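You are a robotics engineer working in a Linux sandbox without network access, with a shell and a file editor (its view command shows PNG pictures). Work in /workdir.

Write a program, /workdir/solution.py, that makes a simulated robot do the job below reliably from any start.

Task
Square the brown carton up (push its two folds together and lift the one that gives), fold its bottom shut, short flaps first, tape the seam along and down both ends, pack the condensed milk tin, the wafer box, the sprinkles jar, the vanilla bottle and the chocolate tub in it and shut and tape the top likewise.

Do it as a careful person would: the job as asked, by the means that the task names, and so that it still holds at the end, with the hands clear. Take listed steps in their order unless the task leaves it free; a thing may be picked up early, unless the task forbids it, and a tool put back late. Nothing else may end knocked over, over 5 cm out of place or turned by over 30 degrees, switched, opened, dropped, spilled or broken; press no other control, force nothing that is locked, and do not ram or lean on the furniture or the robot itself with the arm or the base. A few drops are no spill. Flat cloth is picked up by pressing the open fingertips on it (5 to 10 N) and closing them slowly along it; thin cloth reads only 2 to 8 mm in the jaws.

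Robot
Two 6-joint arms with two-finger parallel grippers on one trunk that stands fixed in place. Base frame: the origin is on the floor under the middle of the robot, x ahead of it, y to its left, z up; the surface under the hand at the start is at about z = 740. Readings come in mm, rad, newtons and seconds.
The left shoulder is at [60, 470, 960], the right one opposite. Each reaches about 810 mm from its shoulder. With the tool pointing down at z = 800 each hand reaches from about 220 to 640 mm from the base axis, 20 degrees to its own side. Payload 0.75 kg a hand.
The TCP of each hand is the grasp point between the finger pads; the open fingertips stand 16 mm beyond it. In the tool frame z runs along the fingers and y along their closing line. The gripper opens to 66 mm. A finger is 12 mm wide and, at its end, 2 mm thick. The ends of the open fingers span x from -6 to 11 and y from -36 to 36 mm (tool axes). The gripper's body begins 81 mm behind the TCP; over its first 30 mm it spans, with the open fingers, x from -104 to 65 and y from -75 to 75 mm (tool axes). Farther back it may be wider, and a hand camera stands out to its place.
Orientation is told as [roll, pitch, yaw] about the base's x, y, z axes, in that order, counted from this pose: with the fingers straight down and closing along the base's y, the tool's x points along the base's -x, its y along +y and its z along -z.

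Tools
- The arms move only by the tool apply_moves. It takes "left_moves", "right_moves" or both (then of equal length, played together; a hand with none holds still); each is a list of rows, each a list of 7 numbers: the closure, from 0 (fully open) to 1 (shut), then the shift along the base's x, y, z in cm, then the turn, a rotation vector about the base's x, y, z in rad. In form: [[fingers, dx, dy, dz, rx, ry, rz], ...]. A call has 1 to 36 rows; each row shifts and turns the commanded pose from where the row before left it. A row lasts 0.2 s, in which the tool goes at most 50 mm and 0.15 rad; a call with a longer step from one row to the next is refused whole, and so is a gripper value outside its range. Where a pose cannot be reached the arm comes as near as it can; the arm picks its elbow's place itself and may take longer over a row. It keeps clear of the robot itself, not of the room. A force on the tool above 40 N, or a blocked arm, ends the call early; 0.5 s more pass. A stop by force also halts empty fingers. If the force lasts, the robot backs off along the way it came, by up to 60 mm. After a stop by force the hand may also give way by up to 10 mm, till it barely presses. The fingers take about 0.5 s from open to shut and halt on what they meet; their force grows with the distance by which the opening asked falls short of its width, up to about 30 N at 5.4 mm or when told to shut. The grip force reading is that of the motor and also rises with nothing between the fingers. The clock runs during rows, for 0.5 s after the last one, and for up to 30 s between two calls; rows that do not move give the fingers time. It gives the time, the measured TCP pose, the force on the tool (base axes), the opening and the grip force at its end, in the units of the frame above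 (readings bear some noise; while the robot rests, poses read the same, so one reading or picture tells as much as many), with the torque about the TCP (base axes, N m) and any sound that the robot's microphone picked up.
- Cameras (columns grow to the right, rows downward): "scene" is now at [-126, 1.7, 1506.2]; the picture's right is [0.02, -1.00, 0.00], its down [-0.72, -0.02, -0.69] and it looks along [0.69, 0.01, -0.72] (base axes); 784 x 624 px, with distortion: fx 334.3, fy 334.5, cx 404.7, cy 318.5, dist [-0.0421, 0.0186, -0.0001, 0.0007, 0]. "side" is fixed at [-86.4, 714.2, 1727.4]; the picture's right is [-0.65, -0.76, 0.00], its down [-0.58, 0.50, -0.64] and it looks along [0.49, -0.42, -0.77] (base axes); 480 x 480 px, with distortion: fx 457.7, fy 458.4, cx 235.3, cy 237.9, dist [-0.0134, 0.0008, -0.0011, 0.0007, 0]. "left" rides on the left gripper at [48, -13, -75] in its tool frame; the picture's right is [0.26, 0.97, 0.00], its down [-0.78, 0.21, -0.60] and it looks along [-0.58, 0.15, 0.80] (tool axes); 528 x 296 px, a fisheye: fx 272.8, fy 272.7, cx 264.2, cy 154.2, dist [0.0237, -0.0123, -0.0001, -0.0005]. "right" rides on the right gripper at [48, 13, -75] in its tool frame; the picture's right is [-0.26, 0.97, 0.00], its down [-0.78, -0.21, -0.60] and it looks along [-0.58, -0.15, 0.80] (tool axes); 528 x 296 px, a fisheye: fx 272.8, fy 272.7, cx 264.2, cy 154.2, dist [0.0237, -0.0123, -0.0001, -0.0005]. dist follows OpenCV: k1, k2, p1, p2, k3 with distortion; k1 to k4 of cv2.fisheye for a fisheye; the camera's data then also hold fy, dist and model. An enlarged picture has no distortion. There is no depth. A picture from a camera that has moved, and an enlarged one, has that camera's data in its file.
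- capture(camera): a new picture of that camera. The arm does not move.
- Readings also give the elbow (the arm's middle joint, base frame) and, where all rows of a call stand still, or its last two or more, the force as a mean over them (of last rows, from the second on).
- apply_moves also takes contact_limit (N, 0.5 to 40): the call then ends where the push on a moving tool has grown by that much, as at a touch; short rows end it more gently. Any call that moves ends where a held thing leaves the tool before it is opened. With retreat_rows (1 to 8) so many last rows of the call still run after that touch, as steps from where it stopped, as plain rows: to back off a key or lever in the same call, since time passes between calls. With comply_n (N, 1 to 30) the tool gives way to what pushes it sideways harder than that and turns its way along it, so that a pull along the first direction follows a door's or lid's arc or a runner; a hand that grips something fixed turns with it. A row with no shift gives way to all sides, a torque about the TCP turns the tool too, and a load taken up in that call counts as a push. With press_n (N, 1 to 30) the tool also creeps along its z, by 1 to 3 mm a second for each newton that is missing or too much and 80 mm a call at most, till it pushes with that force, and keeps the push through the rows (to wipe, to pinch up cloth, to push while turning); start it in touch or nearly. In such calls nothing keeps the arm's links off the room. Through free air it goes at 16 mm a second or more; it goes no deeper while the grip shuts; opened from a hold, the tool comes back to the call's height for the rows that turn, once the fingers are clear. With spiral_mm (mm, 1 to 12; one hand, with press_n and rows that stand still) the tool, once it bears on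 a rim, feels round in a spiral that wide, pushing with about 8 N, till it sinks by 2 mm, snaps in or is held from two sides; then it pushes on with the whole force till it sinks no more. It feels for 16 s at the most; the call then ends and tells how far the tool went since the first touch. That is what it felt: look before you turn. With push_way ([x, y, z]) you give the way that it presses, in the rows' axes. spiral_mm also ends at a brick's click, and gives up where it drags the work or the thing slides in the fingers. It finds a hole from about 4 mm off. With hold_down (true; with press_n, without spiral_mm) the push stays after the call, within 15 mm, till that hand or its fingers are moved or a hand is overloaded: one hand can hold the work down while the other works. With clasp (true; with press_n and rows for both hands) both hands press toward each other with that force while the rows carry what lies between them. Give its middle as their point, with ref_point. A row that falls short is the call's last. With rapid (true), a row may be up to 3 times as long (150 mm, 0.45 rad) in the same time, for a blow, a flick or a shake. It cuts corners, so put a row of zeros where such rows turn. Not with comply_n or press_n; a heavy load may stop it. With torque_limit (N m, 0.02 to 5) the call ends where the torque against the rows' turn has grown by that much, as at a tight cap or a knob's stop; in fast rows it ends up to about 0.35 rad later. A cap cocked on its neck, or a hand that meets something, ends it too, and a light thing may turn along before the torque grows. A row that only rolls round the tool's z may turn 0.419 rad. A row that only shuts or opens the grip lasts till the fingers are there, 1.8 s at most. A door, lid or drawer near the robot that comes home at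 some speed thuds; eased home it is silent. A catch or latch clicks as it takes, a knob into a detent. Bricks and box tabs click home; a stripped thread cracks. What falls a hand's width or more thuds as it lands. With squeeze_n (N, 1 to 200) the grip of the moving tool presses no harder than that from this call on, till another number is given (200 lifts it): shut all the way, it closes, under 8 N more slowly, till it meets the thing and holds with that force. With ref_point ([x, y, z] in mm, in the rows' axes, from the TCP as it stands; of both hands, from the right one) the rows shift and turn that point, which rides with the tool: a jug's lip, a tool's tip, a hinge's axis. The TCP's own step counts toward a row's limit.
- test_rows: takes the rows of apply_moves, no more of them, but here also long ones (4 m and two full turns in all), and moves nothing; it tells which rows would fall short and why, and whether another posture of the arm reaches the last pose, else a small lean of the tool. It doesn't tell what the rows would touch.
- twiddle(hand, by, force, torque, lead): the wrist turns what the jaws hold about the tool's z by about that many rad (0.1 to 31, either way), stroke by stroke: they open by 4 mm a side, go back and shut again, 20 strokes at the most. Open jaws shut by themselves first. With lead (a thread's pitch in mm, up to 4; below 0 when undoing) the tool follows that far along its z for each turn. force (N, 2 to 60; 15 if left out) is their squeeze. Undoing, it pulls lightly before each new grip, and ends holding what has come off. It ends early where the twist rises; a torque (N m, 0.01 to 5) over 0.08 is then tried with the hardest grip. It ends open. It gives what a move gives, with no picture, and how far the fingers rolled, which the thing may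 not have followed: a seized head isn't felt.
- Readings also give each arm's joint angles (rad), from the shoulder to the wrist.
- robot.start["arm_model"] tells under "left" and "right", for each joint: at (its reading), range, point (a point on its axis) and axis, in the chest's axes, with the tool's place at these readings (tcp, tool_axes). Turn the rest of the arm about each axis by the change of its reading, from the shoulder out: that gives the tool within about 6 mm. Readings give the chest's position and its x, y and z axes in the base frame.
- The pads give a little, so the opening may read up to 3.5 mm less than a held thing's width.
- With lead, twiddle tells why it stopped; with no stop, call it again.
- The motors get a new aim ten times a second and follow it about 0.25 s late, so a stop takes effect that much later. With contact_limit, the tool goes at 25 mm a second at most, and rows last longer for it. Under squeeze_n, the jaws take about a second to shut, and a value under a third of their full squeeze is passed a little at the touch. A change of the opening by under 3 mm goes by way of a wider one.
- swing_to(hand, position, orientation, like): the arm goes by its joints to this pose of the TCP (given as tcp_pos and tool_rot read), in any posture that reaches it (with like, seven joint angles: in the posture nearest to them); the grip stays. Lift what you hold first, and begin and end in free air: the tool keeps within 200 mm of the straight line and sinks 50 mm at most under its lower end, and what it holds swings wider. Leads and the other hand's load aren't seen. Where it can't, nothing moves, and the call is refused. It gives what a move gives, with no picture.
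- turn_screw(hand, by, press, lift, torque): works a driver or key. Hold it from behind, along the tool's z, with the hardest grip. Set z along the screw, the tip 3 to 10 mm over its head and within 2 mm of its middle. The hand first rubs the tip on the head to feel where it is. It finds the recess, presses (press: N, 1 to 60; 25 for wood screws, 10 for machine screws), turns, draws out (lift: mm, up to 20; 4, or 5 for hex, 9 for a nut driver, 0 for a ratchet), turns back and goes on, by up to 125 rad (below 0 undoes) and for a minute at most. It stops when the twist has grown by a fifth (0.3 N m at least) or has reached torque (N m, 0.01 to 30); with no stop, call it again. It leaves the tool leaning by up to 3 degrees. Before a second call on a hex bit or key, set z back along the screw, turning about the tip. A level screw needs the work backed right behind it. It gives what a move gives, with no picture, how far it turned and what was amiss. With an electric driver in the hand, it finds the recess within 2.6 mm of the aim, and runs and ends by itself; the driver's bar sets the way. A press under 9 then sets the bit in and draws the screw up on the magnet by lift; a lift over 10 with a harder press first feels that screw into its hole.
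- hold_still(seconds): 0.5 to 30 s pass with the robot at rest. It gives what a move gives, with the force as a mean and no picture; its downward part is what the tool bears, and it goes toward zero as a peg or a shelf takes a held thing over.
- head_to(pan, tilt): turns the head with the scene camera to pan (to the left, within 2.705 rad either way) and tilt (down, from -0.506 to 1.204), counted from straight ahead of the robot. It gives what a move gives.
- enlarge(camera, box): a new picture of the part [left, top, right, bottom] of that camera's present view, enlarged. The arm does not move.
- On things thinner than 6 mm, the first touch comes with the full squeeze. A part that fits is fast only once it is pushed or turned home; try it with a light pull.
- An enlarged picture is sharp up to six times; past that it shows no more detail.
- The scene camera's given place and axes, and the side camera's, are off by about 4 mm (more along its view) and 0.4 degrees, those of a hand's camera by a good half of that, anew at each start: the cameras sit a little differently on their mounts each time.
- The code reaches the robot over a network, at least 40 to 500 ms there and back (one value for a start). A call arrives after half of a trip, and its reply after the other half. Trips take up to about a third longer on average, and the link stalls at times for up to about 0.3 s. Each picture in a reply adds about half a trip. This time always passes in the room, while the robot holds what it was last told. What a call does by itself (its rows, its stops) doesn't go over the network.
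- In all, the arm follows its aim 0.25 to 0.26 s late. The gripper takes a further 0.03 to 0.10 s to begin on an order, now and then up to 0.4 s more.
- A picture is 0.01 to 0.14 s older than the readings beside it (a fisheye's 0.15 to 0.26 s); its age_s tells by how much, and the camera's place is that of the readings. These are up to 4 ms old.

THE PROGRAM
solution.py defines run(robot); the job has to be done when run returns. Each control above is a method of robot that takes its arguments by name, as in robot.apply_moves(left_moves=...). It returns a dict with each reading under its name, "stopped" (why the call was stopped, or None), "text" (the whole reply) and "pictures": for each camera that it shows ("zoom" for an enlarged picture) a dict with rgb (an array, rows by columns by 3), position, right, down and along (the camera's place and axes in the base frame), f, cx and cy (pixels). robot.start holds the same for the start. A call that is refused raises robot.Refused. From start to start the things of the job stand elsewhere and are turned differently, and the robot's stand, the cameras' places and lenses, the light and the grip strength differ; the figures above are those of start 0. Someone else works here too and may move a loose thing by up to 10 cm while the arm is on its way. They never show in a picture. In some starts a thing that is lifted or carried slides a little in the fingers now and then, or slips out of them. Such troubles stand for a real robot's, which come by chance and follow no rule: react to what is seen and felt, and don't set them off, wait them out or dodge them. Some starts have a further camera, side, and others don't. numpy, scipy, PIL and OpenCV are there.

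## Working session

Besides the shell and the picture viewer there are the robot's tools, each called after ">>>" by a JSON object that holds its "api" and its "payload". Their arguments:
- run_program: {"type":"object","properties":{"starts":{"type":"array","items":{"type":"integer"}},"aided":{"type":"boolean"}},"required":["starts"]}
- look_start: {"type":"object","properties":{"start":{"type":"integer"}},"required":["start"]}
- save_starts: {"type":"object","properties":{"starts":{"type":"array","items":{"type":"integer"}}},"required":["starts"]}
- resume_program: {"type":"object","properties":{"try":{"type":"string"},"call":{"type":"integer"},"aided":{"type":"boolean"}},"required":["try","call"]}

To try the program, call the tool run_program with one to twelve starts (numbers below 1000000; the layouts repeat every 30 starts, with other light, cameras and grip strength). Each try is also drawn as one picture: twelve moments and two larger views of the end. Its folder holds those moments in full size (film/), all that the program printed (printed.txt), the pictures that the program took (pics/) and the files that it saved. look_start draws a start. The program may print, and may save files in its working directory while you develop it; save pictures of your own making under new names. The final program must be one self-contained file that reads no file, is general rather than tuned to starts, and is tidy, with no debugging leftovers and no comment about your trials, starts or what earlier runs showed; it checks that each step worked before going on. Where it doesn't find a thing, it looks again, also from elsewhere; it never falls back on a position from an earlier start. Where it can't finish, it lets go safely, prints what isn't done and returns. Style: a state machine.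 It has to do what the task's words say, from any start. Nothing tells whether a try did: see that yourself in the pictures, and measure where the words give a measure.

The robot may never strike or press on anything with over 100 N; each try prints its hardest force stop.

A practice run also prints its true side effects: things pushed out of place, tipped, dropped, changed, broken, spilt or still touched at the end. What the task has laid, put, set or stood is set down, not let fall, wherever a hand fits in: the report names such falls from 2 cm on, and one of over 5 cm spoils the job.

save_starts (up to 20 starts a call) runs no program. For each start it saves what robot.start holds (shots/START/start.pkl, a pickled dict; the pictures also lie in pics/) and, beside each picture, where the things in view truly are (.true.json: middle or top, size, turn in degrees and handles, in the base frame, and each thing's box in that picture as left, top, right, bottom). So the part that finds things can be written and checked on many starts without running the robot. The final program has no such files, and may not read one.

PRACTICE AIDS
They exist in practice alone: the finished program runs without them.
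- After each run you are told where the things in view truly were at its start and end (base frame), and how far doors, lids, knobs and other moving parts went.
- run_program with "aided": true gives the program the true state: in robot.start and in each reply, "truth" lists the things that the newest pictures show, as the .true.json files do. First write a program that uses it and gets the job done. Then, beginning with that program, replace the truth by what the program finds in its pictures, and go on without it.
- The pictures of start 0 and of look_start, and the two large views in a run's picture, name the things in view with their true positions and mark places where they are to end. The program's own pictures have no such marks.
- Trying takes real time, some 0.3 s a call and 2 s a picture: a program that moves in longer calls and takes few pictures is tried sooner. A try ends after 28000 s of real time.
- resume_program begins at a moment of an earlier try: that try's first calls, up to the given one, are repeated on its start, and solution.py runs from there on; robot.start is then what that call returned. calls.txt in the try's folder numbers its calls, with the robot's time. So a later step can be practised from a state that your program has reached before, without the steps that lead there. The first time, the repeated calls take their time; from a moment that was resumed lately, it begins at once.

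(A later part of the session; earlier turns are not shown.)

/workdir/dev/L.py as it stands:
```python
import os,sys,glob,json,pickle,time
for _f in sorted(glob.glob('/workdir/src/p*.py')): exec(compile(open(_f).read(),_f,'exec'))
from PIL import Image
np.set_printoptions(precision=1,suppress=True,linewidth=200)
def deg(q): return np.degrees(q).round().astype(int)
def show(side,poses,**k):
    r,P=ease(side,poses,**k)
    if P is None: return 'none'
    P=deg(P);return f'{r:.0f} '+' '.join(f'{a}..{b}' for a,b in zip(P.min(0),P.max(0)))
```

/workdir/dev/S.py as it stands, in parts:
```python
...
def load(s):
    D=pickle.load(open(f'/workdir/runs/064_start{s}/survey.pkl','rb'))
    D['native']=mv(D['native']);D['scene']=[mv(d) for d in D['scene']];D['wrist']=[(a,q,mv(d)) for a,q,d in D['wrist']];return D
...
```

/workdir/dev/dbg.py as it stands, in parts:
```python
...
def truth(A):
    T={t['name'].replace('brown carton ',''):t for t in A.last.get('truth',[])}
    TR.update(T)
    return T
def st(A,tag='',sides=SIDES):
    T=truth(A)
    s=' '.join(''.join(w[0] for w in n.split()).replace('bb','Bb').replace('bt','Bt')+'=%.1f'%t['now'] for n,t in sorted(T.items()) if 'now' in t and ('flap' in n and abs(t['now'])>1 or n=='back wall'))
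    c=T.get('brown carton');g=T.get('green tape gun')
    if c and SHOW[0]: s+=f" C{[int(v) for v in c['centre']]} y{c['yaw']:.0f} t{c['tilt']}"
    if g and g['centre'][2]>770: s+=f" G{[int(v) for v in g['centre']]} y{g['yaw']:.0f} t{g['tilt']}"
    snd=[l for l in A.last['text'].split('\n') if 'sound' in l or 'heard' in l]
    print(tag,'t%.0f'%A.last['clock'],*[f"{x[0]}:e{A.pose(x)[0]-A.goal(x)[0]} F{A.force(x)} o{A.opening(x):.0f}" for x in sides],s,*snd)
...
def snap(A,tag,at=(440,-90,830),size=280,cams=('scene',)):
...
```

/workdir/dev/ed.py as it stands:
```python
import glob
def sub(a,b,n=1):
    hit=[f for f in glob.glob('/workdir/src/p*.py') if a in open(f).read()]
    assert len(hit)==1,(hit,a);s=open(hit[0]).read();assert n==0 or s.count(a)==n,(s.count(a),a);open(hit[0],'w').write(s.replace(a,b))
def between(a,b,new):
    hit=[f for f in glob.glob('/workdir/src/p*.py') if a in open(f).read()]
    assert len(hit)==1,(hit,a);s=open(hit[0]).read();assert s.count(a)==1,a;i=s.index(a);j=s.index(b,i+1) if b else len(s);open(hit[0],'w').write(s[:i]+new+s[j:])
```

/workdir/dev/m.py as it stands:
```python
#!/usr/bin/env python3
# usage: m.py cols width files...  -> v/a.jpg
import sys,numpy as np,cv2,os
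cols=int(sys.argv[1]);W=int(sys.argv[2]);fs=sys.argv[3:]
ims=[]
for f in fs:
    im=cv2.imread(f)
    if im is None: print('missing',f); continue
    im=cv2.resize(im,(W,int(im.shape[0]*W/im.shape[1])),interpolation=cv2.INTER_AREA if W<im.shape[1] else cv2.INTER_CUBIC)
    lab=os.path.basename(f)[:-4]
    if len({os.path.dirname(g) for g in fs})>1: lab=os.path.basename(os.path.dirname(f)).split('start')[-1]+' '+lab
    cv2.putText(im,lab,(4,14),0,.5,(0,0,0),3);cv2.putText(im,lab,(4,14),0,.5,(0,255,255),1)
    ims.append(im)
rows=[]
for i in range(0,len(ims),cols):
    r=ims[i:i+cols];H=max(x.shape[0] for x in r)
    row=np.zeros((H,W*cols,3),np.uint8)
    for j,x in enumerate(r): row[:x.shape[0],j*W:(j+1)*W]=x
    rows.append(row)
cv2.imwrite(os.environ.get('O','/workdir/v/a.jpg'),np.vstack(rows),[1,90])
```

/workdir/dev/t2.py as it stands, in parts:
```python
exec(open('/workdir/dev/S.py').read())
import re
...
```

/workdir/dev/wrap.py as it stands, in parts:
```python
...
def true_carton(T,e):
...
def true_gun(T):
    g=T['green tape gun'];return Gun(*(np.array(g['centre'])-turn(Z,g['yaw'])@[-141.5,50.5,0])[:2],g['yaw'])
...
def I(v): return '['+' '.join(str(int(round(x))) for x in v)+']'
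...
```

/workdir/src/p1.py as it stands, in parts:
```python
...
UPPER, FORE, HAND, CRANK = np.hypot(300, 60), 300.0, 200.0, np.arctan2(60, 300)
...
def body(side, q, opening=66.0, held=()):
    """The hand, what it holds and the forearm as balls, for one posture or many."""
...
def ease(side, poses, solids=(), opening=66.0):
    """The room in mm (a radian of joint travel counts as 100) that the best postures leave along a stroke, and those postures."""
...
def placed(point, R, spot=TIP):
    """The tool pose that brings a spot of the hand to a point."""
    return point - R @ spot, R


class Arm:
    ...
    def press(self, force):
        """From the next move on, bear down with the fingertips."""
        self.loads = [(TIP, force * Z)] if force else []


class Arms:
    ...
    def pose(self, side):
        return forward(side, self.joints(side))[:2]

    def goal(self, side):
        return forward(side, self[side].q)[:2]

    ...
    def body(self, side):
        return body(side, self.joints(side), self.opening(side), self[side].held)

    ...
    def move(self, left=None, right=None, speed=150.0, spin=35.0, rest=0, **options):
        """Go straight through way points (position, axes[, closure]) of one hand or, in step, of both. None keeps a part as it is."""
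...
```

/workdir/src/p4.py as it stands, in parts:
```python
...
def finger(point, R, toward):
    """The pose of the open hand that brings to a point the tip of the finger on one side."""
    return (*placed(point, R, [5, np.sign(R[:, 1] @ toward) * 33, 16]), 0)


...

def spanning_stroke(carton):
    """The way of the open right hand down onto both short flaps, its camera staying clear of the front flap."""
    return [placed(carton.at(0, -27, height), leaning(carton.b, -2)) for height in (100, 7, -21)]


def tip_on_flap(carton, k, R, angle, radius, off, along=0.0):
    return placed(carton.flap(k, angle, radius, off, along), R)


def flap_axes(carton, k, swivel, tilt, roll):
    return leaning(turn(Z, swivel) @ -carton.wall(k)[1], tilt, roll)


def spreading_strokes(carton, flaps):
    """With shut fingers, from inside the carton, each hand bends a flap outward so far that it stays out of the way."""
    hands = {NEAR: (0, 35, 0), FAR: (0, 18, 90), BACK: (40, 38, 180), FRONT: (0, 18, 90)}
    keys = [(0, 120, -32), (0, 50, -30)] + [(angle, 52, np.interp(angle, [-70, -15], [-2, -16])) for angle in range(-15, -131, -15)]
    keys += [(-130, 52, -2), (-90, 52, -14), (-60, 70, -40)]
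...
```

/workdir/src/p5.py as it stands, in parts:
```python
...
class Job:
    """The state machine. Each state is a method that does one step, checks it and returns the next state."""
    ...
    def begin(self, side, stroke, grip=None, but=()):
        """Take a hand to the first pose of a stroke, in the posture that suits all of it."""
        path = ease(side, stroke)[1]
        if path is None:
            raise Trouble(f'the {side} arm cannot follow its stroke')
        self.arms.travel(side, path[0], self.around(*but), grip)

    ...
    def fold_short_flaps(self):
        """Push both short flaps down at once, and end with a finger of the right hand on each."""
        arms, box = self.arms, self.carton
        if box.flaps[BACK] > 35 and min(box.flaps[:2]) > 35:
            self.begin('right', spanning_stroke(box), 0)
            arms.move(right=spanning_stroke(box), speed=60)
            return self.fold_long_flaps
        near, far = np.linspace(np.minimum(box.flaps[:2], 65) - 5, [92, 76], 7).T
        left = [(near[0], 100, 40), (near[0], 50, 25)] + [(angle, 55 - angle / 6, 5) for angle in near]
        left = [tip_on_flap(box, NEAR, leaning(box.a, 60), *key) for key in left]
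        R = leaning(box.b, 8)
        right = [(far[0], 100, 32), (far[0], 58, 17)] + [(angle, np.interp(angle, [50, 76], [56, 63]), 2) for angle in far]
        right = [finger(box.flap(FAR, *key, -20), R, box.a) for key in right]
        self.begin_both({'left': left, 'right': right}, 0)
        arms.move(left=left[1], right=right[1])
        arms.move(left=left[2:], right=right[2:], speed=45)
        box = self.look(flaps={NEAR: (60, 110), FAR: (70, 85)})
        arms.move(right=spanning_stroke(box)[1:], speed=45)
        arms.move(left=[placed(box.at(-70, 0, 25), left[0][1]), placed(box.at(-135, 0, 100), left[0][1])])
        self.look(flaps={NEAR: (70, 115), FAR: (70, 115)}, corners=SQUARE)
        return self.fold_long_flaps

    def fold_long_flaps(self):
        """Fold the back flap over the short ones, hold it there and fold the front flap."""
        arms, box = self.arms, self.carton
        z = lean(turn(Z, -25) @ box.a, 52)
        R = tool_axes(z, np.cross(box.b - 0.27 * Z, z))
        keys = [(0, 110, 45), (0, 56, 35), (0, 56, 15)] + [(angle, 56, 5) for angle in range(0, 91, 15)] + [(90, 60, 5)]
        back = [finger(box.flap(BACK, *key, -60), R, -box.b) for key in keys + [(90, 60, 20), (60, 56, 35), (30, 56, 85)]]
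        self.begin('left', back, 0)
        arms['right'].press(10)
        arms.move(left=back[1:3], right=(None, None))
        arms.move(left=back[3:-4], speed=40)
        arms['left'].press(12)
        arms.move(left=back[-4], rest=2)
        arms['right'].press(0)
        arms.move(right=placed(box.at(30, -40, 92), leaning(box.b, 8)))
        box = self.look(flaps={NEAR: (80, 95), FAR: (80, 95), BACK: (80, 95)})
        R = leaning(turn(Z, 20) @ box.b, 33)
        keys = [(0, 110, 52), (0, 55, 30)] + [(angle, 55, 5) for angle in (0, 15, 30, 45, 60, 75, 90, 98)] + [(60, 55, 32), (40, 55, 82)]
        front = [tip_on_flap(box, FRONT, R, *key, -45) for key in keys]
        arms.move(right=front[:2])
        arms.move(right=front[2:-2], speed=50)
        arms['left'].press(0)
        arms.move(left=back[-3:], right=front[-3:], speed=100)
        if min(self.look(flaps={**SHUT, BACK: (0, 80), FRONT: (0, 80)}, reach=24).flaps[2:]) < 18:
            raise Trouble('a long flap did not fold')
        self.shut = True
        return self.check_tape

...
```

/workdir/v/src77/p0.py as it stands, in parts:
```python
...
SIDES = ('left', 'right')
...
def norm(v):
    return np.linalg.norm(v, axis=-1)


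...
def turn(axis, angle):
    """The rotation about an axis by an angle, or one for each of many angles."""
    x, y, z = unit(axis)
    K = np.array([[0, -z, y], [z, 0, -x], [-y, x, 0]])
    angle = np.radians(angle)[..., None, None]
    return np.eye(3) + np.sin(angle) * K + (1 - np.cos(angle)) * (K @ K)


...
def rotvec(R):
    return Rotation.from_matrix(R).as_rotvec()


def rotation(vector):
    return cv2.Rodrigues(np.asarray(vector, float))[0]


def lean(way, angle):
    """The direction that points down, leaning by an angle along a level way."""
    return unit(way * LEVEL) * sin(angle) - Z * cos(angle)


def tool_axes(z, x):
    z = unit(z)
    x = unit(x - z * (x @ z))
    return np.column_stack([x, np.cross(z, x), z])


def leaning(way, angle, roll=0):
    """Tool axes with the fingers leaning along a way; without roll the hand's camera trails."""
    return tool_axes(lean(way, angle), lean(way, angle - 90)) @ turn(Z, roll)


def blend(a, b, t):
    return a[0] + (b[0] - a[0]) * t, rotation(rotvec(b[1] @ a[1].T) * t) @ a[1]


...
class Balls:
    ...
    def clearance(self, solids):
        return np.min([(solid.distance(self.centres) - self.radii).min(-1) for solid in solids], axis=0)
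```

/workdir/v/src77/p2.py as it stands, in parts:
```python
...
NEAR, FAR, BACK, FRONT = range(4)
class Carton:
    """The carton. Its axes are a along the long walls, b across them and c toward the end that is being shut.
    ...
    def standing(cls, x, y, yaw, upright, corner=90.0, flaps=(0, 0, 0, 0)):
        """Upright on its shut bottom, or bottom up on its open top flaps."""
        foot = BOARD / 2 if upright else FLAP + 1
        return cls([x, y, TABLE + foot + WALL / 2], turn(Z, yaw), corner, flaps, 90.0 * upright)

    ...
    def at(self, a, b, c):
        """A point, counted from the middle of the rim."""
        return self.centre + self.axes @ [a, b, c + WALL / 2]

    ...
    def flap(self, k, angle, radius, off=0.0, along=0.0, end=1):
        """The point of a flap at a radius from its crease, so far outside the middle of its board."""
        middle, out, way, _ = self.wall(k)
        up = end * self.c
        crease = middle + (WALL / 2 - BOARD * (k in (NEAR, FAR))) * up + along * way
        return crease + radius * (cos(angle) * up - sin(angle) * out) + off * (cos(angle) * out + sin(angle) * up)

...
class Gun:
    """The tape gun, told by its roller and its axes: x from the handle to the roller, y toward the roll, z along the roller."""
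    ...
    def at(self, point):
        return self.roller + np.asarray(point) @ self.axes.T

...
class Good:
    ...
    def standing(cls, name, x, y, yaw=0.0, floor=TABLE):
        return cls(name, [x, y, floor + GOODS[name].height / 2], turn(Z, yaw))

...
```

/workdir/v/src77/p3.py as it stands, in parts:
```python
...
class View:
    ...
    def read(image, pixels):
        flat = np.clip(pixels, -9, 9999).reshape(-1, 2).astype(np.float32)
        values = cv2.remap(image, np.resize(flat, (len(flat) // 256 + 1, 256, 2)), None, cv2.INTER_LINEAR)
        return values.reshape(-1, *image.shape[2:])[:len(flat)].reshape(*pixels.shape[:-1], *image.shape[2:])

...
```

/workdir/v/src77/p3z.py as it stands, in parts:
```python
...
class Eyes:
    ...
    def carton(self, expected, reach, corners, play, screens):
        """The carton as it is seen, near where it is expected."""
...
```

```bash
cd /workdir; cat > dev/x3.py <<'E'
def probe(J):
    A=J.arms;box=J.carton;c0=true_carton(truth(A.last),box)
    def say(tag):
        T=truth(A.last);c=true_carton(T,box)
        print(tag,I((c.centre-c0.centre)@box.axes),f'{c.yaw-c0.yaw:.1f}',I(c.flaps),*[I((A.pose(s)[0]-A.goal(s)[0])@box.axes)+I(np.array(A.last[s+'_contact_force'])@box.axes) for s in SIDES],[round(T[n]['now']) for n in('back top flap','front top flap') if n in T],round(c.tilt,1))
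    z = lean(turn(Z, -25) @ box.a, 52);R = tool_axes(z, np.cross(box.b - 0.27 * Z, z))
    keys = [(0, 110, 45), (0, RAD, 35), (0, RAD, 15)] + [(angle, np.interp(angle,[30,60],[RAD,56]), 5) for angle in (0,10,20,30,45,60,75,90)]
    back = [finger(box.flap(BACK, *key, ALONG), R, -box.b) for key in keys]
    J.begin('left', back, 0);A.move(left=back[1:3]);say('start')
    for L,b,h,p in POSES:
        A['right'].press(p);A.move(right=placed(box.at(0,b,h),leaning(box.b,L)),speed=30);say((L,b,h,p))
    snap(J,'pressed',box.at(0,0,-20),140)
    for key,w in zip(keys[3:],back[3:]):
        A.move(left=w,speed=40);say(key[0])
        if key[0]==45: snap(J,'45',box.at(0,0,-20),140)
Job.fold_long_flaps=probe
E
dev/mk "RAD=56;ALONG=-60;POSES=[(-2,-27,-21,10),(-2,-27,-25,10),(-2,-27,-25,16),(-2,-27,-25,22)]@x3.py" 79_97 $(ls runs/079_start97/m*.pkl | wc -l | awk '{print $1-1}'); ls -la runs/079_start97/m*.pkl | tail -2
```

```text
079_start97 m10_fold_long_flaps_267.6.pkl ['124', '267.6', 's']
-rw-r--r-- 1 agent agent 2410234 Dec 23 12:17 runs/079_start97/m09_fold_short_flaps_254.4.pkl
-rw-r--r-- 1 agent agent 2410238 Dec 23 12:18 runs/079_start97/m10_fold_long_flaps_267.6.pkl
```

>>> {"api": "resume_program", "payload": {"try": "079_start97", "call": 125, "aided": true}}

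```text
start 97: the program ran to its end; ended at 291 s after 16 calls; force stops 0; side effects: kit box left bottom is still touched; kit box back bottom is still touched; kit box right bottom is still touched; picture: runs/080_start97/film.png
truly, at the start (base frame, mm): brown carton middle [433.0, -59.0, 742.0], turned -84.0 degrees; condensed milk tin middle [519.0, 123.0, 773.0], turned 105.0 degrees; brown carton inside top [384.0, -64.0, 818.0], turned -84.0 degrees; wafer box middle [693.0, 228.0, 780.0], turned -158.0 degrees; sprinkles jar middle [655.0, 116.0, 777.0], turned -99.0 degrees; vanilla bottle middle [369.0, 152.0, 781.0], turned 160.0 degrees; chocolate tub middle [541.0, 204.0, 767.0], turned 15.0 degrees; brown carton front bottom flap middle [340.0, -69.0, 742.0], turned to 0.0 degrees (shut 90.0, open 0.0); brown carton left bottom flap middle [341.0, -43.0, 748.0], turned to 0.0 degrees (shut 90.0, open 0.0); brown carton back bottom flap middle [356.0, -218.0, 751.0], turned to 0.0 degrees (shut 90.0, open 0.0); brown carton right bottom flap middle [362.0, -242.0, 744.0], turned to -0.0 degrees (shut 90.0, open 0.0); brown carton left wall middle [430.0, -34.0, 748.0], turned to 2.0 degrees (shut 90.0, open 0.0); brown carton back wall middle [449.0, -208.0, 751.0], turned to 178.0 degrees (shut 90.0, open 0.0); coil spring middle [423.0, 276.0, 762.0], turned -90.0 degrees; avocado wedge middle [332.0, 306.0, 756.0], turned -84.0 degrees; lock knob middle [477.0, 276.0, 761.0], turned -90.0 degrees
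truly, at the end (base frame, mm): brown carton middle [333.0, -236.0, 871.0], turned -35.0 degrees; condensed milk tin middle [519.0, 123.0, 773.0], turned 105.0 degrees; brown carton inside top [377.0, -173.0, 921.0], turned -35.0 degrees; wafer box middle [693.0, 228.0, 780.0], turned -158.0 degrees; sprinkles jar middle [655.0, 116.0, 777.0], turned -99.0 degrees; vanilla bottle middle [276.0, 112.0, 781.0], turned 160.0 degrees; chocolate tub middle [541.0, 204.0, 767.0], turned 15.0 degrees; brown carton left bottom flap middle [323.0, -138.0, 906.0], turned to 115.7 degrees (shut 90.0, open 0.0); brown carton back bottom flap middle [424.0, -118.0, 965.0], turned to 6.1 degrees (shut 90.0, open 0.0); brown carton right bottom flap middle [435.0, -212.0, 908.0], turned to 113.8 degrees (shut 90.0, open 0.0); brown carton back wall middle [427.0, -114.0, 871.0], turned to 92.8 degrees (shut 90.0, open 0.0); brown carton front bottom flap middle [332.0, -237.0, 965.0], turned to -1.3 degrees (shut 90.0, open 0.0); brown carton left wall middle [296.0, -117.0, 871.0], turned to 87.2 degrees (shut 90.0, open 0.0); brown carton right wall middle [463.0, -234.0, 871.0], turned to 87.2 degrees (shut 90.0, open 0.0); brown carton back top flap middle [428.0, -113.0, 778.0], turned to -2.3 degrees (shut 90.0, open 0.0); brown carton front top flap middle [335.0, -233.0, 778.0], turned to 6.1 degrees (shut 90.0, open 0.0)
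truly, parts that move: brown carton front bottom flap turns from 90 (shut) to 0 (open) degrees: 0 at the start, -3.6 to 0.1 on the way, -1.3 at the end; brown carton left bottom flap turns from 90 (shut) to 0 (open) degrees: 0 at the start, 0 to 115.7 on the way, 115.7 at the end; brown carton back bottom flap turns from 90 (shut) to 0 (open) degrees: 0 at the start, -9.9 to 16.8 on the way, 6.1 at the end; brown carton right bottom flap turns from 90 (shut) to 0 (open) degrees: -0 at the start, -0 to 113.8 on the way, 113.8 at the end; brown carton left wall turns from 90 (shut) to 0 (open) degrees: 2 at the start, 2 to 93.9 on the way, 87.2 at the end; brown carton back wall turns from 90 (shut) to 0 (open) degrees: 178 at the start, 86.1 to 178 on the way, 92.8 at the end; brown carton left top flap turns from 90 (shut) to 0 (open) degrees: 0 at the start, -1 to 0 on the way, -1 at the end; brown carton front top flap turns from 90 (shut) to 0 (open) degrees: 0 at the start, 0 to 8.7 on the way, 6.1 at the end
```

```bash
cd /workdir; d=$(ls -d runs/* | tail -1); echo $d; grep -v '^ *$' $d/printed.txt | cut -c1-200; python3 dev/m.py 2 600 $d/a0*.jpg
```

```text
runs/080_start97
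start [0 0 0] 0.2 [103 103 -1 -2] [-1 1 0][4 2 1] [1 1 0][1 1 8] [0, 1] 0.1
(-2, -27, -21, 10) [0 -2 0] 0.1 [106 106 -1 -2] [-1 0 -1][5 1 0] [0 2 -2][2 8 8] [0, 2] 0.2
(-2, -27, -25, 10) [0 -2 0] 0.1 [108 108 -1 -3] [-1 0 -1][4 1 0] [-1 1 -1][1 5 10] [0, 3] 0.1
(-2, -27, -25, 16) [0 -2 0] 0.1 [109 109 -1 -4] [-1 0 0][3 1 0] [-1 0 -2][0 2 7] [0, 3] 0.1
(-2, -27, -25, 22) [0 -4 0] 0.1 [112 112 -1 -4] [-1 0 0][4 0 -1] [0 -1 -6][1 1 8] [0, 4] 0.2
0 [0 -4 0] 0.1 [112 112 -1 -3] [0 1 0][6 1 0] [0 -2 -7][1 1 8] [0, 4] 0.3
10 [0 -4 0] 0.0 [113 113 4 -3] [-1 3 -1][4 3 0] [0 -2 -7][0 0 8] [0, 4] 0.3
20 [0 -4 0] 0.2 [113 113 8 -3] [0 8 0][0 3 0] [0 -2 -7][-1 -1 8] [0, 4] 0.4
30 [0 -6 0] 0.3 [113 113 11 -2] [2 12 3][0 4 6] [0 -3 -8][0 -3 7] [0, 5] 0.3
45 [0 -9 0] 0.3 [113 113 17 -2] [3 16 6][-2 6 6] [0 -3 -8][0 -2 8] [-2, 7] 0.5
60 [1 -22 0] 5.3 [114 114 14 -1] [3 13 4][1 5 6] [0 -3 -9][0 -2 6] [-2, 9] 0.6
75 [3 -33 0] 11.3 [115 114 9 -1] [3 10 2][0 4 4] [0 -3 -9][1 -2 5] [-2, 6] 0.4
90 [4 -37 0] 12.5 [116 114 6 -1] [2 10 2][1 5 5] [0 -3 -9][0 -1 6] [-2, 6] 0.5
0 probe t291 C[380 -175 871] y-35 th87 f[116 114 6 -1]
```

```bash
cd /workdir; cat > dev/x3.py <<'E'
def probe(J):
    A=J.arms;box=J.carton;c0=true_carton(truth(A.last),box)
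    def say(tag):
        T=truth(A.last);c=true_carton(T,box)
        print(tag,I((c.centre-c0.centre)@box.axes),f'{c.yaw-c0.yaw:.1f}',I(c.flaps),*[I((A.pose(s)[0]-A.goal(s)[0])@box.axes)+I(np.array(A.last[s+'_contact_force'])@box.axes) for s in SIDES],[round(T[n]['now']) for n in('back top flap','front top flap') if n in T],round(c.tilt,1),round(A.body('left').clearance([A.body('right')])))
    z = lean(turn(Z, -25) @ box.a, 52);R = tool_axes(z, np.cross(box.b - 0.27 * Z, z));R0=turn(box.a,OVER)@leaning(box.a,52)
    keys = [(0, 110, 45), (0, RAD, 40), (0, RAD, 25)] + [(angle, RAD, np.interp(angle,[0,45],[20,5])) for angle in (0,10,20,30,45,60,75,90)]
    back = [finger(box.flap(BACK, *key, ALONG), blend((X,R0),(X,R),np.interp(key[0],[30,75],[0,1]))[1], -box.b) for key in keys]
    J.begin('left', back, 0);A.move(left=back[1:3]);say('start')
    for L,b,h,p in POSES:
        A['right'].press(p);A.move(right=placed(box.at(0,b,h),leaning(box.b,L)),speed=30);say((L,b,h,p))
    for key,w in zip(keys[3:],back[3:]):
        A.move(left=w,speed=40);say(key[0])
        if key[0] in(20,60): snap(J,'45',box.at(0,0,-20),140)
Job.fold_long_flaps=probe
E
cat > /tmp/t.py <<'E'
exec(open('/workdir/dev/S.py').read())
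for y in (-170,-110):
 for up in (0,1):
  box=Carton.standing(381-y/8+10,y-8,-46,up)
  z = lean(turn(Z, -25) @ box.a, 52);R = tool_axes(z, np.cross(box.b - 0.27 * Z, z))
  rb=body('right',ease('right',spanning_stroke(box))[1][-1])
  for OVER in (0,10):
   for AL in (-60,-45):
    R0=turn(box.a,OVER)@leaning(box.a,52)
    keys = [(0, 110, 45), (0, 56, 40), (0, 56, 25)] + [(angle, 56, np.interp(angle,[0,45],[20,5])) for angle in (0,10,20,30,45,60,75,90)]
    back = [finger(box.flap(BACK, *key, AL), blend((X,R0),(X,R),np.interp(key[0],[30,75],[0,1]))[1], -box.b) for key in keys]
    e,p=ease('left',back);print(y,up,OVER,AL,round(e),round(np.degrees(norm(rotvec(R0@R.T)))),p is not None and (round(body('left',p).clearance([rb]).min()),I(np.degrees(p[:,4])[[0,3,8,-1]]),I(np.degrees(p[:,2]-CRANK)[[0,3,8,-1]])),I(R0[:,2]@box.axes*100))
E
python3 /tmp/t.py; dev/mk "RAD=56;ALONG=-60;OVER=0;POSES=[]@x3.py" 79_97 10
```

```text
-170 0 0 -60 27 23 (16, '[33 25 24 22]', '[58 64 62 62]') [79 0 -62]
-170 0 0 -45 31 23 (9, '[35 27 27 25]', '[52 59 56 57]') [79 0 -62]
-170 0 10 -60 27 32 (14, '[36 29 28 22]', '[56 63 60 62]') [79 11 -61]
-170 0 10 -45 31 32 (7, '[38 31 30 25]', '[50 57 54 57]') [79 11 -61]
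-170 1 0 -60 11 23 (16, '[21 14 13 16]', '[67 70 67 66]') [79 0 -62]
-170 1 0 -45 14 23 (9, '[23 16 16 17]', '[62 65 62 60]') [79 0 -62]
-170 1 10 -60 12 32 (14, '[25 20 17 16]', '[66 69 66 66]') [79 11 -61]
-170 1 10 -45 16 32 (7, '[26 21 19 17]', '[61 64 61 60]') [79 11 -61]
-110 0 0 -60 18 23 (16, '[27 18 17 20]', '[74 80 79 79]') [79 0 -62]
-110 0 0 -45 21 23 (9, '[28 19 19 21]', '[69 76 74 75]') [79 0 -62]
-110 0 10 -60 19 32 (14, '[29 22 20 20]', '[73 79 77 79]') [79 11 -61]
-110 0 10 -45 22 32 (7, '[30 23 22 21]', '[68 75 73 75]') [79 11 -61]
079_start97 m10_fold_long_flaps_267.6.pkl ['124', '267.6', 's']Traceback (most recent call last):
  File "/tmp/t.py", line 12, in <module>
    e,p=ease('left',back);print(y,up,OVER,AL,round(e),round(np.degrees(norm(rotvec(R0@R.T)))),p is not None and (round(body('left',p).clearance([rb]).min()),I(np.degrees(p[:,4])[[0,3,8,-1]]),I(np.degrees(p[:,2]-CRANK)[[0,3,8,-1]])),I(R0[:,2]@box.axes*100))
                                             ~~~~~^^^
OverflowError: cannot convert float infinity to integer
```

>>> {"api": "resume_program", "payload": {"try": "079_start97", "call": 125, "aided": true}}

```text
start 97: the program ran to its end; ended at 285 s after 12 calls; force stops 0; side effects: kit box left bottom is still touched; kit box back bottom is still touched; kit box right bottom is still touched; picture: runs/081_start97/film.png
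truly, at the start (base frame, mm): brown carton middle [433.0, -59.0, 742.0], turned -84.0 degrees; condensed milk tin middle [519.0, 123.0, 773.0], turned 105.0 degrees; brown carton inside top [384.0, -64.0, 818.0], turned -84.0 degrees; wafer box middle [693.0, 228.0, 780.0], turned -158.0 degrees; sprinkles jar middle [655.0, 116.0, 777.0], turned -99.0 degrees; vanilla bottle middle [369.0, 152.0, 781.0], turned 160.0 degrees; chocolate tub middle [541.0, 204.0, 767.0], turned 15.0 degrees; brown carton front bottom flap middle [340.0, -69.0, 742.0], turned to 0.0 degrees (shut 90.0, open 0.0); brown carton left bottom flap middle [341.0, -43.0, 748.0], turned to 0.0 degrees (shut 90.0, open 0.0); brown carton back bottom flap middle [356.0, -218.0, 751.0], turned to 0.0 degrees (shut 90.0, open 0.0); brown carton right bottom flap middle [362.0, -242.0, 744.0], turned to -0.0 degrees (shut 90.0, open 0.0); brown carton left wall middle [430.0, -34.0, 748.0], turned to 2.0 degrees (shut 90.0, open 0.0); brown carton back wall middle [449.0, -208.0, 751.0], turned to 178.0 degrees (shut 90.0, open 0.0); coil spring middle [423.0, 276.0, 762.0], turned -90.0 degrees; avocado wedge middle [332.0, 306.0, 756.0], turned -84.0 degrees; lock knob middle [477.0, 276.0, 761.0], turned -90.0 degrees
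truly, at the end (base frame, mm): brown carton middle [342.0, -201.0, 871.0], turned -46.0 degrees; condensed milk tin middle [519.0, 123.0, 773.0], turned 105.0 degrees; brown carton inside top [398.0, -148.0, 921.0], turned -46.0 degrees; wafer box middle [693.0, 228.0, 780.0], turned -158.0 degrees; sprinkles jar middle [655.0, 116.0, 777.0], turned -99.0 degrees; vanilla bottle middle [276.0, 112.0, 781.0], turned 160.0 degrees; chocolate tub middle [541.0, 204.0, 767.0], turned 15.0 degrees; brown carton back bottom flap middle [434.0, -122.0, 947.0], turned to 58.9 degrees (shut 90.0, open 0.0); brown carton left bottom flap middle [354.0, -104.0, 913.0], turned to 104.6 degrees (shut 90.0, open 0.0); brown carton right bottom flap middle [446.0, -196.0, 914.0], turned to 104.2 degrees (shut 90.0, open 0.0); brown carton front bottom flap middle [341.0, -201.0, 965.0], turned to -1.5 degrees (shut 90.0, open 0.0); brown carton back wall middle [458.0, -100.0, 871.0], turned to 92.7 degrees (shut 90.0, open 0.0); brown carton left wall middle [330.0, -76.0, 871.0], turned to 87.3 degrees (shut 90.0, open 0.0); brown carton right wall middle [470.0, -224.0, 871.0], turned to 87.3 degrees (shut 90.0, open 0.0); brown carton front top flap middle [344.0, -199.0, 778.0], turned to 3.8 degrees (shut 90.0, open 0.0); brown carton back top flap middle [459.0, -99.0, 778.0], turned to -1.3 degrees (shut 90.0, open 0.0)
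truly, parts that move: brown carton front bottom flap turns from 90 (shut) to 0 (open) degrees: 0 at the start, -1.5 to 0 on the way, -1.5 at the end; brown carton left bottom flap turns from 90 (shut) to 0 (open) degrees: 0 at the start, 0 to 104.6 on the way, 104.6 at the end; brown carton back bottom flap turns from 90 (shut) to 0 (open) degrees: 0 at the start, -1.4 to 58.9 on the way, 58.9 at the end; brown carton right bottom flap turns from 90 (shut) to 0 (open) degrees: -0 at the start, -0 to 104.2 on the way, 104.2 at the end; brown carton left wall turns from 90 (shut) to 0 (open) degrees: 2 at the start, 2 to 87.4 on the way, 87.3 at the end; brown carton back wall turns from 90 (shut) to 0 (open) degrees: 178 at the start, 92.6 to 178 on the way, 92.7 at the end; brown carton right wall turns from 90 (shut) to 0 (open) degrees: 87.4 at the start, 87.3 to 87.4 on the way, 87.3 at the end; brown carton front top flap turns from 90 (shut) to 0 (open) degrees: 1.2 at the start, 1.2 to 3.8 on the way, 3.8 at the end
```

```bash
cd /workdir; d=$(ls -d runs/* | tail -1); echo $d; grep -v '^ *$' $d/printed.txt | cut -c1-200; python3 dev/m.py 2 600 $d/a0*.jpg
```

```text
runs/081_start97
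start [0 0 0] 0.1 [103 103 -1 -2] [0 1 1][-1 -1 2] [1 2 1][1 1 8] [0, 1] 0.1 44
0 [0 0 0] 0.1 [104 103 0 -2] [1 1 1][-3 1 0] [1 1 0][2 1 8] [0, 1] 0.1 42
10 [0 0 0] 0.1 [104 103 6 -2] [0 6 -2][-8 4 -2] [1 1 0][2 -1 7] [0, 1] 0.1 41
20 [0 -1 0] 0.1 [104 104 13 -2] [1 10 -2][-10 6 -1] [1 1 0][1 -2 7] [0, 2] 0.3 41
30 [0 -1 0] -0.0 [104 104 23 -2] [2 11 -1][-10 7 0] [1 1 0][1 -3 9] [0, 2] 0.3 33
45 [0 -3 0] 0.8 [104 104 32 -2] [3 10 3][-9 5 1] [1 0 0][0 -3 8] [0, 2] 0.4 20
60 [0 -5 0] 0.9 [104 104 41 -2] [5 11 8][-8 4 4] [1 0 0][1 -3 7] [-1, 4] 0.3 17
75 [0 -5 0] 0.9 [104 104 56 -2] [5 8 12][-3 3 5] [1 0 0][0 -2 7] [-1, 4] 0.4 15
90 [0 -5 0] 0.9 [105 104 59 -2] [8 13 21][2 6 12] [1 0 -1][1 -5 6] [-1, 4] 0.3 17
0 probe t285 C[400 -150 871] y-46 th87 f[105 104 59 -2]
```

```bash
cd /workdir; cat > /tmp/e.py <<'E'
exec(open('/workdir/dev/ed.py').read())
between("def spanning_stroke(carton):","def tip_on_flap",'''def spanning_stroke(carton):
    """The way of the open right hand down onto both short flaps, its camera staying above the front flap."""
    return [placed(carton.at(0, -37, height), leaning(carton.b, -6)) for height in (100, 7, -15)]


def back_flap_stroke(carton):
    """The way of a left finger that folds the back flap, holds it and leaves. A fresh crease is stiff, so its back first bears on the flap's edge."""
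    z = lean(turn(Z, -25) @ carton.a, 52)
    R = tool_axes(z, np.cross(carton.b - 0.27 * Z, z))
    over = rotvec(leaning(carton.a, 52) @ R.T) * (not carton.far_flaps)
    keys = [(0, 110, 50), (0, 56, 40), (0, 56, 25)] + [(angle, 56, max(20 - angle / 3, 5)) for angle in range(0, 91, 15)]
    keys += [(90, 60, 5), (90, 60, 20), (60, 56, 35), (30, 56, 85)]
    shares = np.interp(range(len(keys)), [5, 8], [1, 0])
    return [finger(carton.flap(BACK, *key, -60), rotation(share * over) @ R, -carton.b) for key, share in zip(keys, shares)]


''')
between("        z = lean(turn(Z, -25) @ box.a, 52)\n","        arms.move(right=placed(box.at(30, -40, 92)","""        back = back_flap_stroke(box)
        self.begin('left', back, 0)
        arms.move(left=back[1:3])
        arms.move(left=back[3:-4], speed=40, spin=20)
        arms['left'].press(12)
        arms.move(left=back[-4], rest=2)
""")
sub("leaning(box.a, 60), *key) for key in left]","leaning(box.a, 60), *key, -8) for key in left]")
sub("box.flap(FAR, *key, -20), R, box.a)","box.flap(FAR, *key, -31), R, box.a)")
sub("""        R = leaning(box.b, 8)
        right = [(far[0]""","""        R = leaning(box.b, 2)
        right = [(far[0]""")
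E
python3 /tmp/e.py; cat > /tmp/t.py <<'E'
exec(open('/workdir/dev/S.py').read())
for up in (0,1):
 for y in (-170,-140,-110):
  o=[]
  for dx,dy,dz in [(0,0,0),(14,0,0),(-14,0,0),(0,14,0),(0,-14,0),(0,0,4),(0,0,-4),(10,10,4),(10,10,-4),(-10,10,-4)]:
    box=Carton.standing(381-y/8+dx,y+dy,(-48 if up else -46)+dz,up)
    o.append('%.0f/%.0f'%(ease('left',back_flap_stroke(box))[0],ease('right',spanning_stroke(box))[0]))
  print(up,y,*o)
o=[]
for s in range(30):
    for t in json.load(open(glob.glob(f'/workdir/shots/{s}/pics/*scene.true.json')[0]))['things']:
        if t['name']=='green tape gun': o.append(max(true_gun({t['name']:t}).at(Gun.ROLL)[1]+225,-170))
print(I(o))
E
python3 /tmp/t.py 2>&1 | tail -8; dev/mk "STOP=('check_tape',)" 79_97 9; grep -n '254.4' runs/079_start97/calls.txt
```

```text
0 -170 24/48 27/46 21/50 23/47 26/50 18/48 28/48 18/46 28/46 25/49
0 -140 20/45 23/42 18/47 19/43 22/47 14/45 23/45 15/41 23/41 20/45
0 -110 16/40 18/37 14/43 14/37 18/43 12/40 18/40 13/34 17/34 16/40
1 -170 17/72 20/70 14/74 17/71 17/74 8/72 25/72 10/70 27/70 23/72
1 -140 17/69 19/67 15/71 18/67 16/71 8/69 25/69 11/66 27/66 24/69
1 -110 19/65 21/63 17/67 20/62 17/67 11/65 27/65 13/60 29/60 26/65
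[]
079_start97 m09_fold_short_flaps_254.4.pkl ['116', '254.4', 's']
116:116 254.4 s apply_moves
```

>>> {"api": "resume_program", "payload": {"try": "079_start97", "call": 117, "aided": true}}

```text
start 97: the program ran to its end; ended at 292 s after 18 calls; force stops 0; side effects: none; picture: runs/082_start97/film.png
truly, at the start (base frame, mm): brown carton middle [433.0, -59.0, 742.0], turned -84.0 degrees; condensed milk tin middle [519.0, 123.0, 773.0], turned 105.0 degrees; brown carton inside top [384.0, -64.0, 818.0], turned -84.0 degrees; wafer box middle [693.0, 228.0, 780.0], turned -158.0 degrees; sprinkles jar middle [655.0, 116.0, 777.0], turned -99.0 degrees; vanilla bottle middle [369.0, 152.0, 781.0], turned 160.0 degrees; chocolate tub middle [541.0, 204.0, 767.0], turned 15.0 degrees; brown carton front bottom flap middle [340.0, -69.0, 742.0], turned to 0.0 degrees (shut 90.0, open 0.0); brown carton left bottom flap middle [341.0, -43.0, 748.0], turned to 0.0 degrees (shut 90.0, open 0.0); brown carton back bottom flap middle [356.0, -218.0, 751.0], turned to 0.0 degrees (shut 90.0, open 0.0); brown carton right bottom flap middle [362.0, -242.0, 744.0], turned to -0.0 degrees (shut 90.0, open 0.0); brown carton left wall middle [430.0, -34.0, 748.0], turned to 2.0 degrees (shut 90.0, open 0.0); brown carton back wall middle [449.0, -208.0, 751.0], turned to 178.0 degrees (shut 90.0, open 0.0); coil spring middle [423.0, 276.0, 762.0], turned -90.0 degrees; avocado wedge middle [332.0, 306.0, 756.0], turned -84.0 degrees; lock knob middle [477.0, 276.0, 761.0], turned -90.0 degrees
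truly, at the end (base frame, mm): brown carton middle [350.0, -198.0, 871.0], turned -45.0 degrees; condensed milk tin middle [519.0, 123.0, 773.0], turned 105.0 degrees; brown carton inside top [404.0, -144.0, 921.0], turned -45.0 degrees; wafer box middle [693.0, 228.0, 780.0], turned -158.0 degrees; sprinkles jar middle [655.0, 116.0, 777.0], turned -99.0 degrees; vanilla bottle middle [276.0, 112.0, 781.0], turned 160.0 degrees; chocolate tub middle [541.0, 204.0, 767.0], turned 15.0 degrees; brown carton front bottom flap middle [369.0, -178.0, 954.0], turned to 45.9 degrees (shut 90.0, open 0.0); brown carton back bottom flap middle [441.0, -115.0, 950.0], turned to 52.5 degrees (shut 90.0, open 0.0); brown carton left bottom flap middle [360.0, -102.0, 924.0], turned to 88.6 degrees (shut 90.0, open 0.0); brown carton back wall middle [463.0, -94.0, 871.0], turned to 92.6 degrees (shut 90.0, open 0.0); brown carton right bottom flap middle [452.0, -190.0, 924.0], turned to 88.8 degrees (shut 90.0, open 0.0); brown carton left wall middle [334.0, -74.0, 871.0], turned to 87.4 degrees (shut 90.0, open 0.0); brown carton right wall middle [478.0, -218.0, 871.0], turned to 87.4 degrees (shut 90.0, open 0.0); brown carton front top flap middle [350.0, -197.0, 778.0], turned to 1.4 degrees (shut 90.0, open 0.0); brown carton back top flap middle [463.0, -94.0, 778.0], turned to 0.2 degrees (shut 90.0, open 0.0)
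truly, parts that move: brown carton front bottom flap turns from 90 (shut) to 0 (open) degrees: 0 at the start, -3.6 to 90 on the way, 45.9 at the end; brown carton left bottom flap turns from 90 (shut) to 0 (open) degrees: 0 at the start, 0 to 100.5 on the way, 88.6 at the end; brown carton back bottom flap turns from 90 (shut) to 0 (open) degrees: 0 at the start, -9.9 to 90.2 on the way, 52.5 at the end; brown carton right bottom flap turns from 90 (shut) to 0 (open) degrees: -0 at the start, -0 to 100.4 on the way, 88.8 at the end; brown carton left wall turns from 90 (shut) to 0 (open) degrees: 2 at the start, 2 to 93.9 on the way, 87.4 at the end; brown carton back wall turns from 90 (shut) to 0 (open) degrees: 178 at the start, 86.1 to 178 on the way, 92.6 at the end; brown carton left top flap turns from 90 (shut) to 0 (open) degrees: 0 at the start, -1 to 0 on the way, -1 at the end; brown carton front top flap turns from 90 (shut) to 0 (open) degrees: 0 at the start, 0 to 6 on the way, 1.4 at the end
```

```bash
cd /workdir; d=$(ls -d runs/* | tail -1); echo $d; grep -v '^ *$' $d/printed.txt | cut -c1-200; cat $d/log.txt | cut -c1-150
```

```text
runs/082_start97
0 fold_short_flaps t268 C[404 -148 871] y-47 th87 f[99 100 -1 -2]
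1 fold_long_flaps t291 C[406 -146 871] y-45 th87 f[89 89 52 46]
256 fold_short_flaps r:e[0 -1 -1] o66 C[405 -144 871] y-47 th87 f[49 74 -1 -1]
258 fold_short_flaps l:e[0 1 -1] o66 C[405 -144 871] y-47 th87 f[49 74 -1 -1]
260 fold_short_flaps l:e[1 -1 0] o66 r:e[1 -1 -2] o66 C[405 -144 871] y-47 th87 f[49 74 -1 -1]
262 fold_short_flaps l:e[1 -2 10] o66 r:e[2 -1 -1] o66 C[406 -146 871] y-46 th87 f[77 74 -1 -2]
265 fold_short_flaps r:e[2 0 3] o66 C[404 -148 871] y-47 th87 f[97 98 -1 -2]
268 fold_short_flaps l:e[2 1 0] o66 C[404 -148 871] y-47 th87 f[99 100 -1 -2]
271 fold_long_flaps l:e[1 1 1] o66 C[403 -148 871] y-47 th87 f[100 100 -1 -2]
273 fold_long_flaps l:e[2 1 1] o66 C[403 -148 871] y-47 th87 f[100 100 -1 -2]
277 fold_long_flaps l:e[7 2 10] o66 C[398 -153 871] y-45 th87 f[100 100 74 -2]
279 fold_long_flaps l:e[1 0 -1] o66 C[398 -153 871] y-45 th87 f[100 100 89 -2]
281 fold_long_flaps r:e[1 1 1] o66 C[399 -152 871] y-45 th87 f[90 90 90 -1]
284 fold_long_flaps r:e[0 1 1] o66 C[399 -152 871] y-45 th87 f[90 90 90 -1]
288 fold_long_flaps r:e[0 2 5] o66 C[407 -144 871] y-45 th87 f[90 90 90 90]
291 fold_long_flaps l:e[1 -1 5] o66 r:e[-1 0 -1] o66 C[406 -146 871] y-45 th87 f[89 89 52 46]
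```

```bash
cd /workdir; cat > dev/final <<'E'
#!/bin/bash
cd /workdir; cat $(LC_ALL=C ls src/p*.py) | grep -v '#D$' > solution.py; python3 -c "import solution" ; rm -rf __pycache__; wc solution.py; grep -n 'print(\|open(' solution.py
E
chmod +x dev/final; dev/final; python3 dev/dry.py 0 7 2>&1 | tail -3 | cut -c1-200
```

```text
  2386  16018 124711 solution.py
2376:            print(f'{state.__name__}: {trouble}')
2384:        print('Not done: ' + '; '.join(job.undone()) + '.')
2386:        print('The carton is packed, shut and taped.')
0 l-box0 | r-box10 l-tin0 r-tin5 l-jar22 r-jar10 l-bottle5 r-bottle10 l-tub22 r-tub5 t721 cpu10
7 l-bottle0 flip(trunk2) | r-bottle10 l-tin0 r-tin5 l-box40 r-box5 l-jar30 r-jar10 l-tub0 r-tub5 t705 cpu10
```

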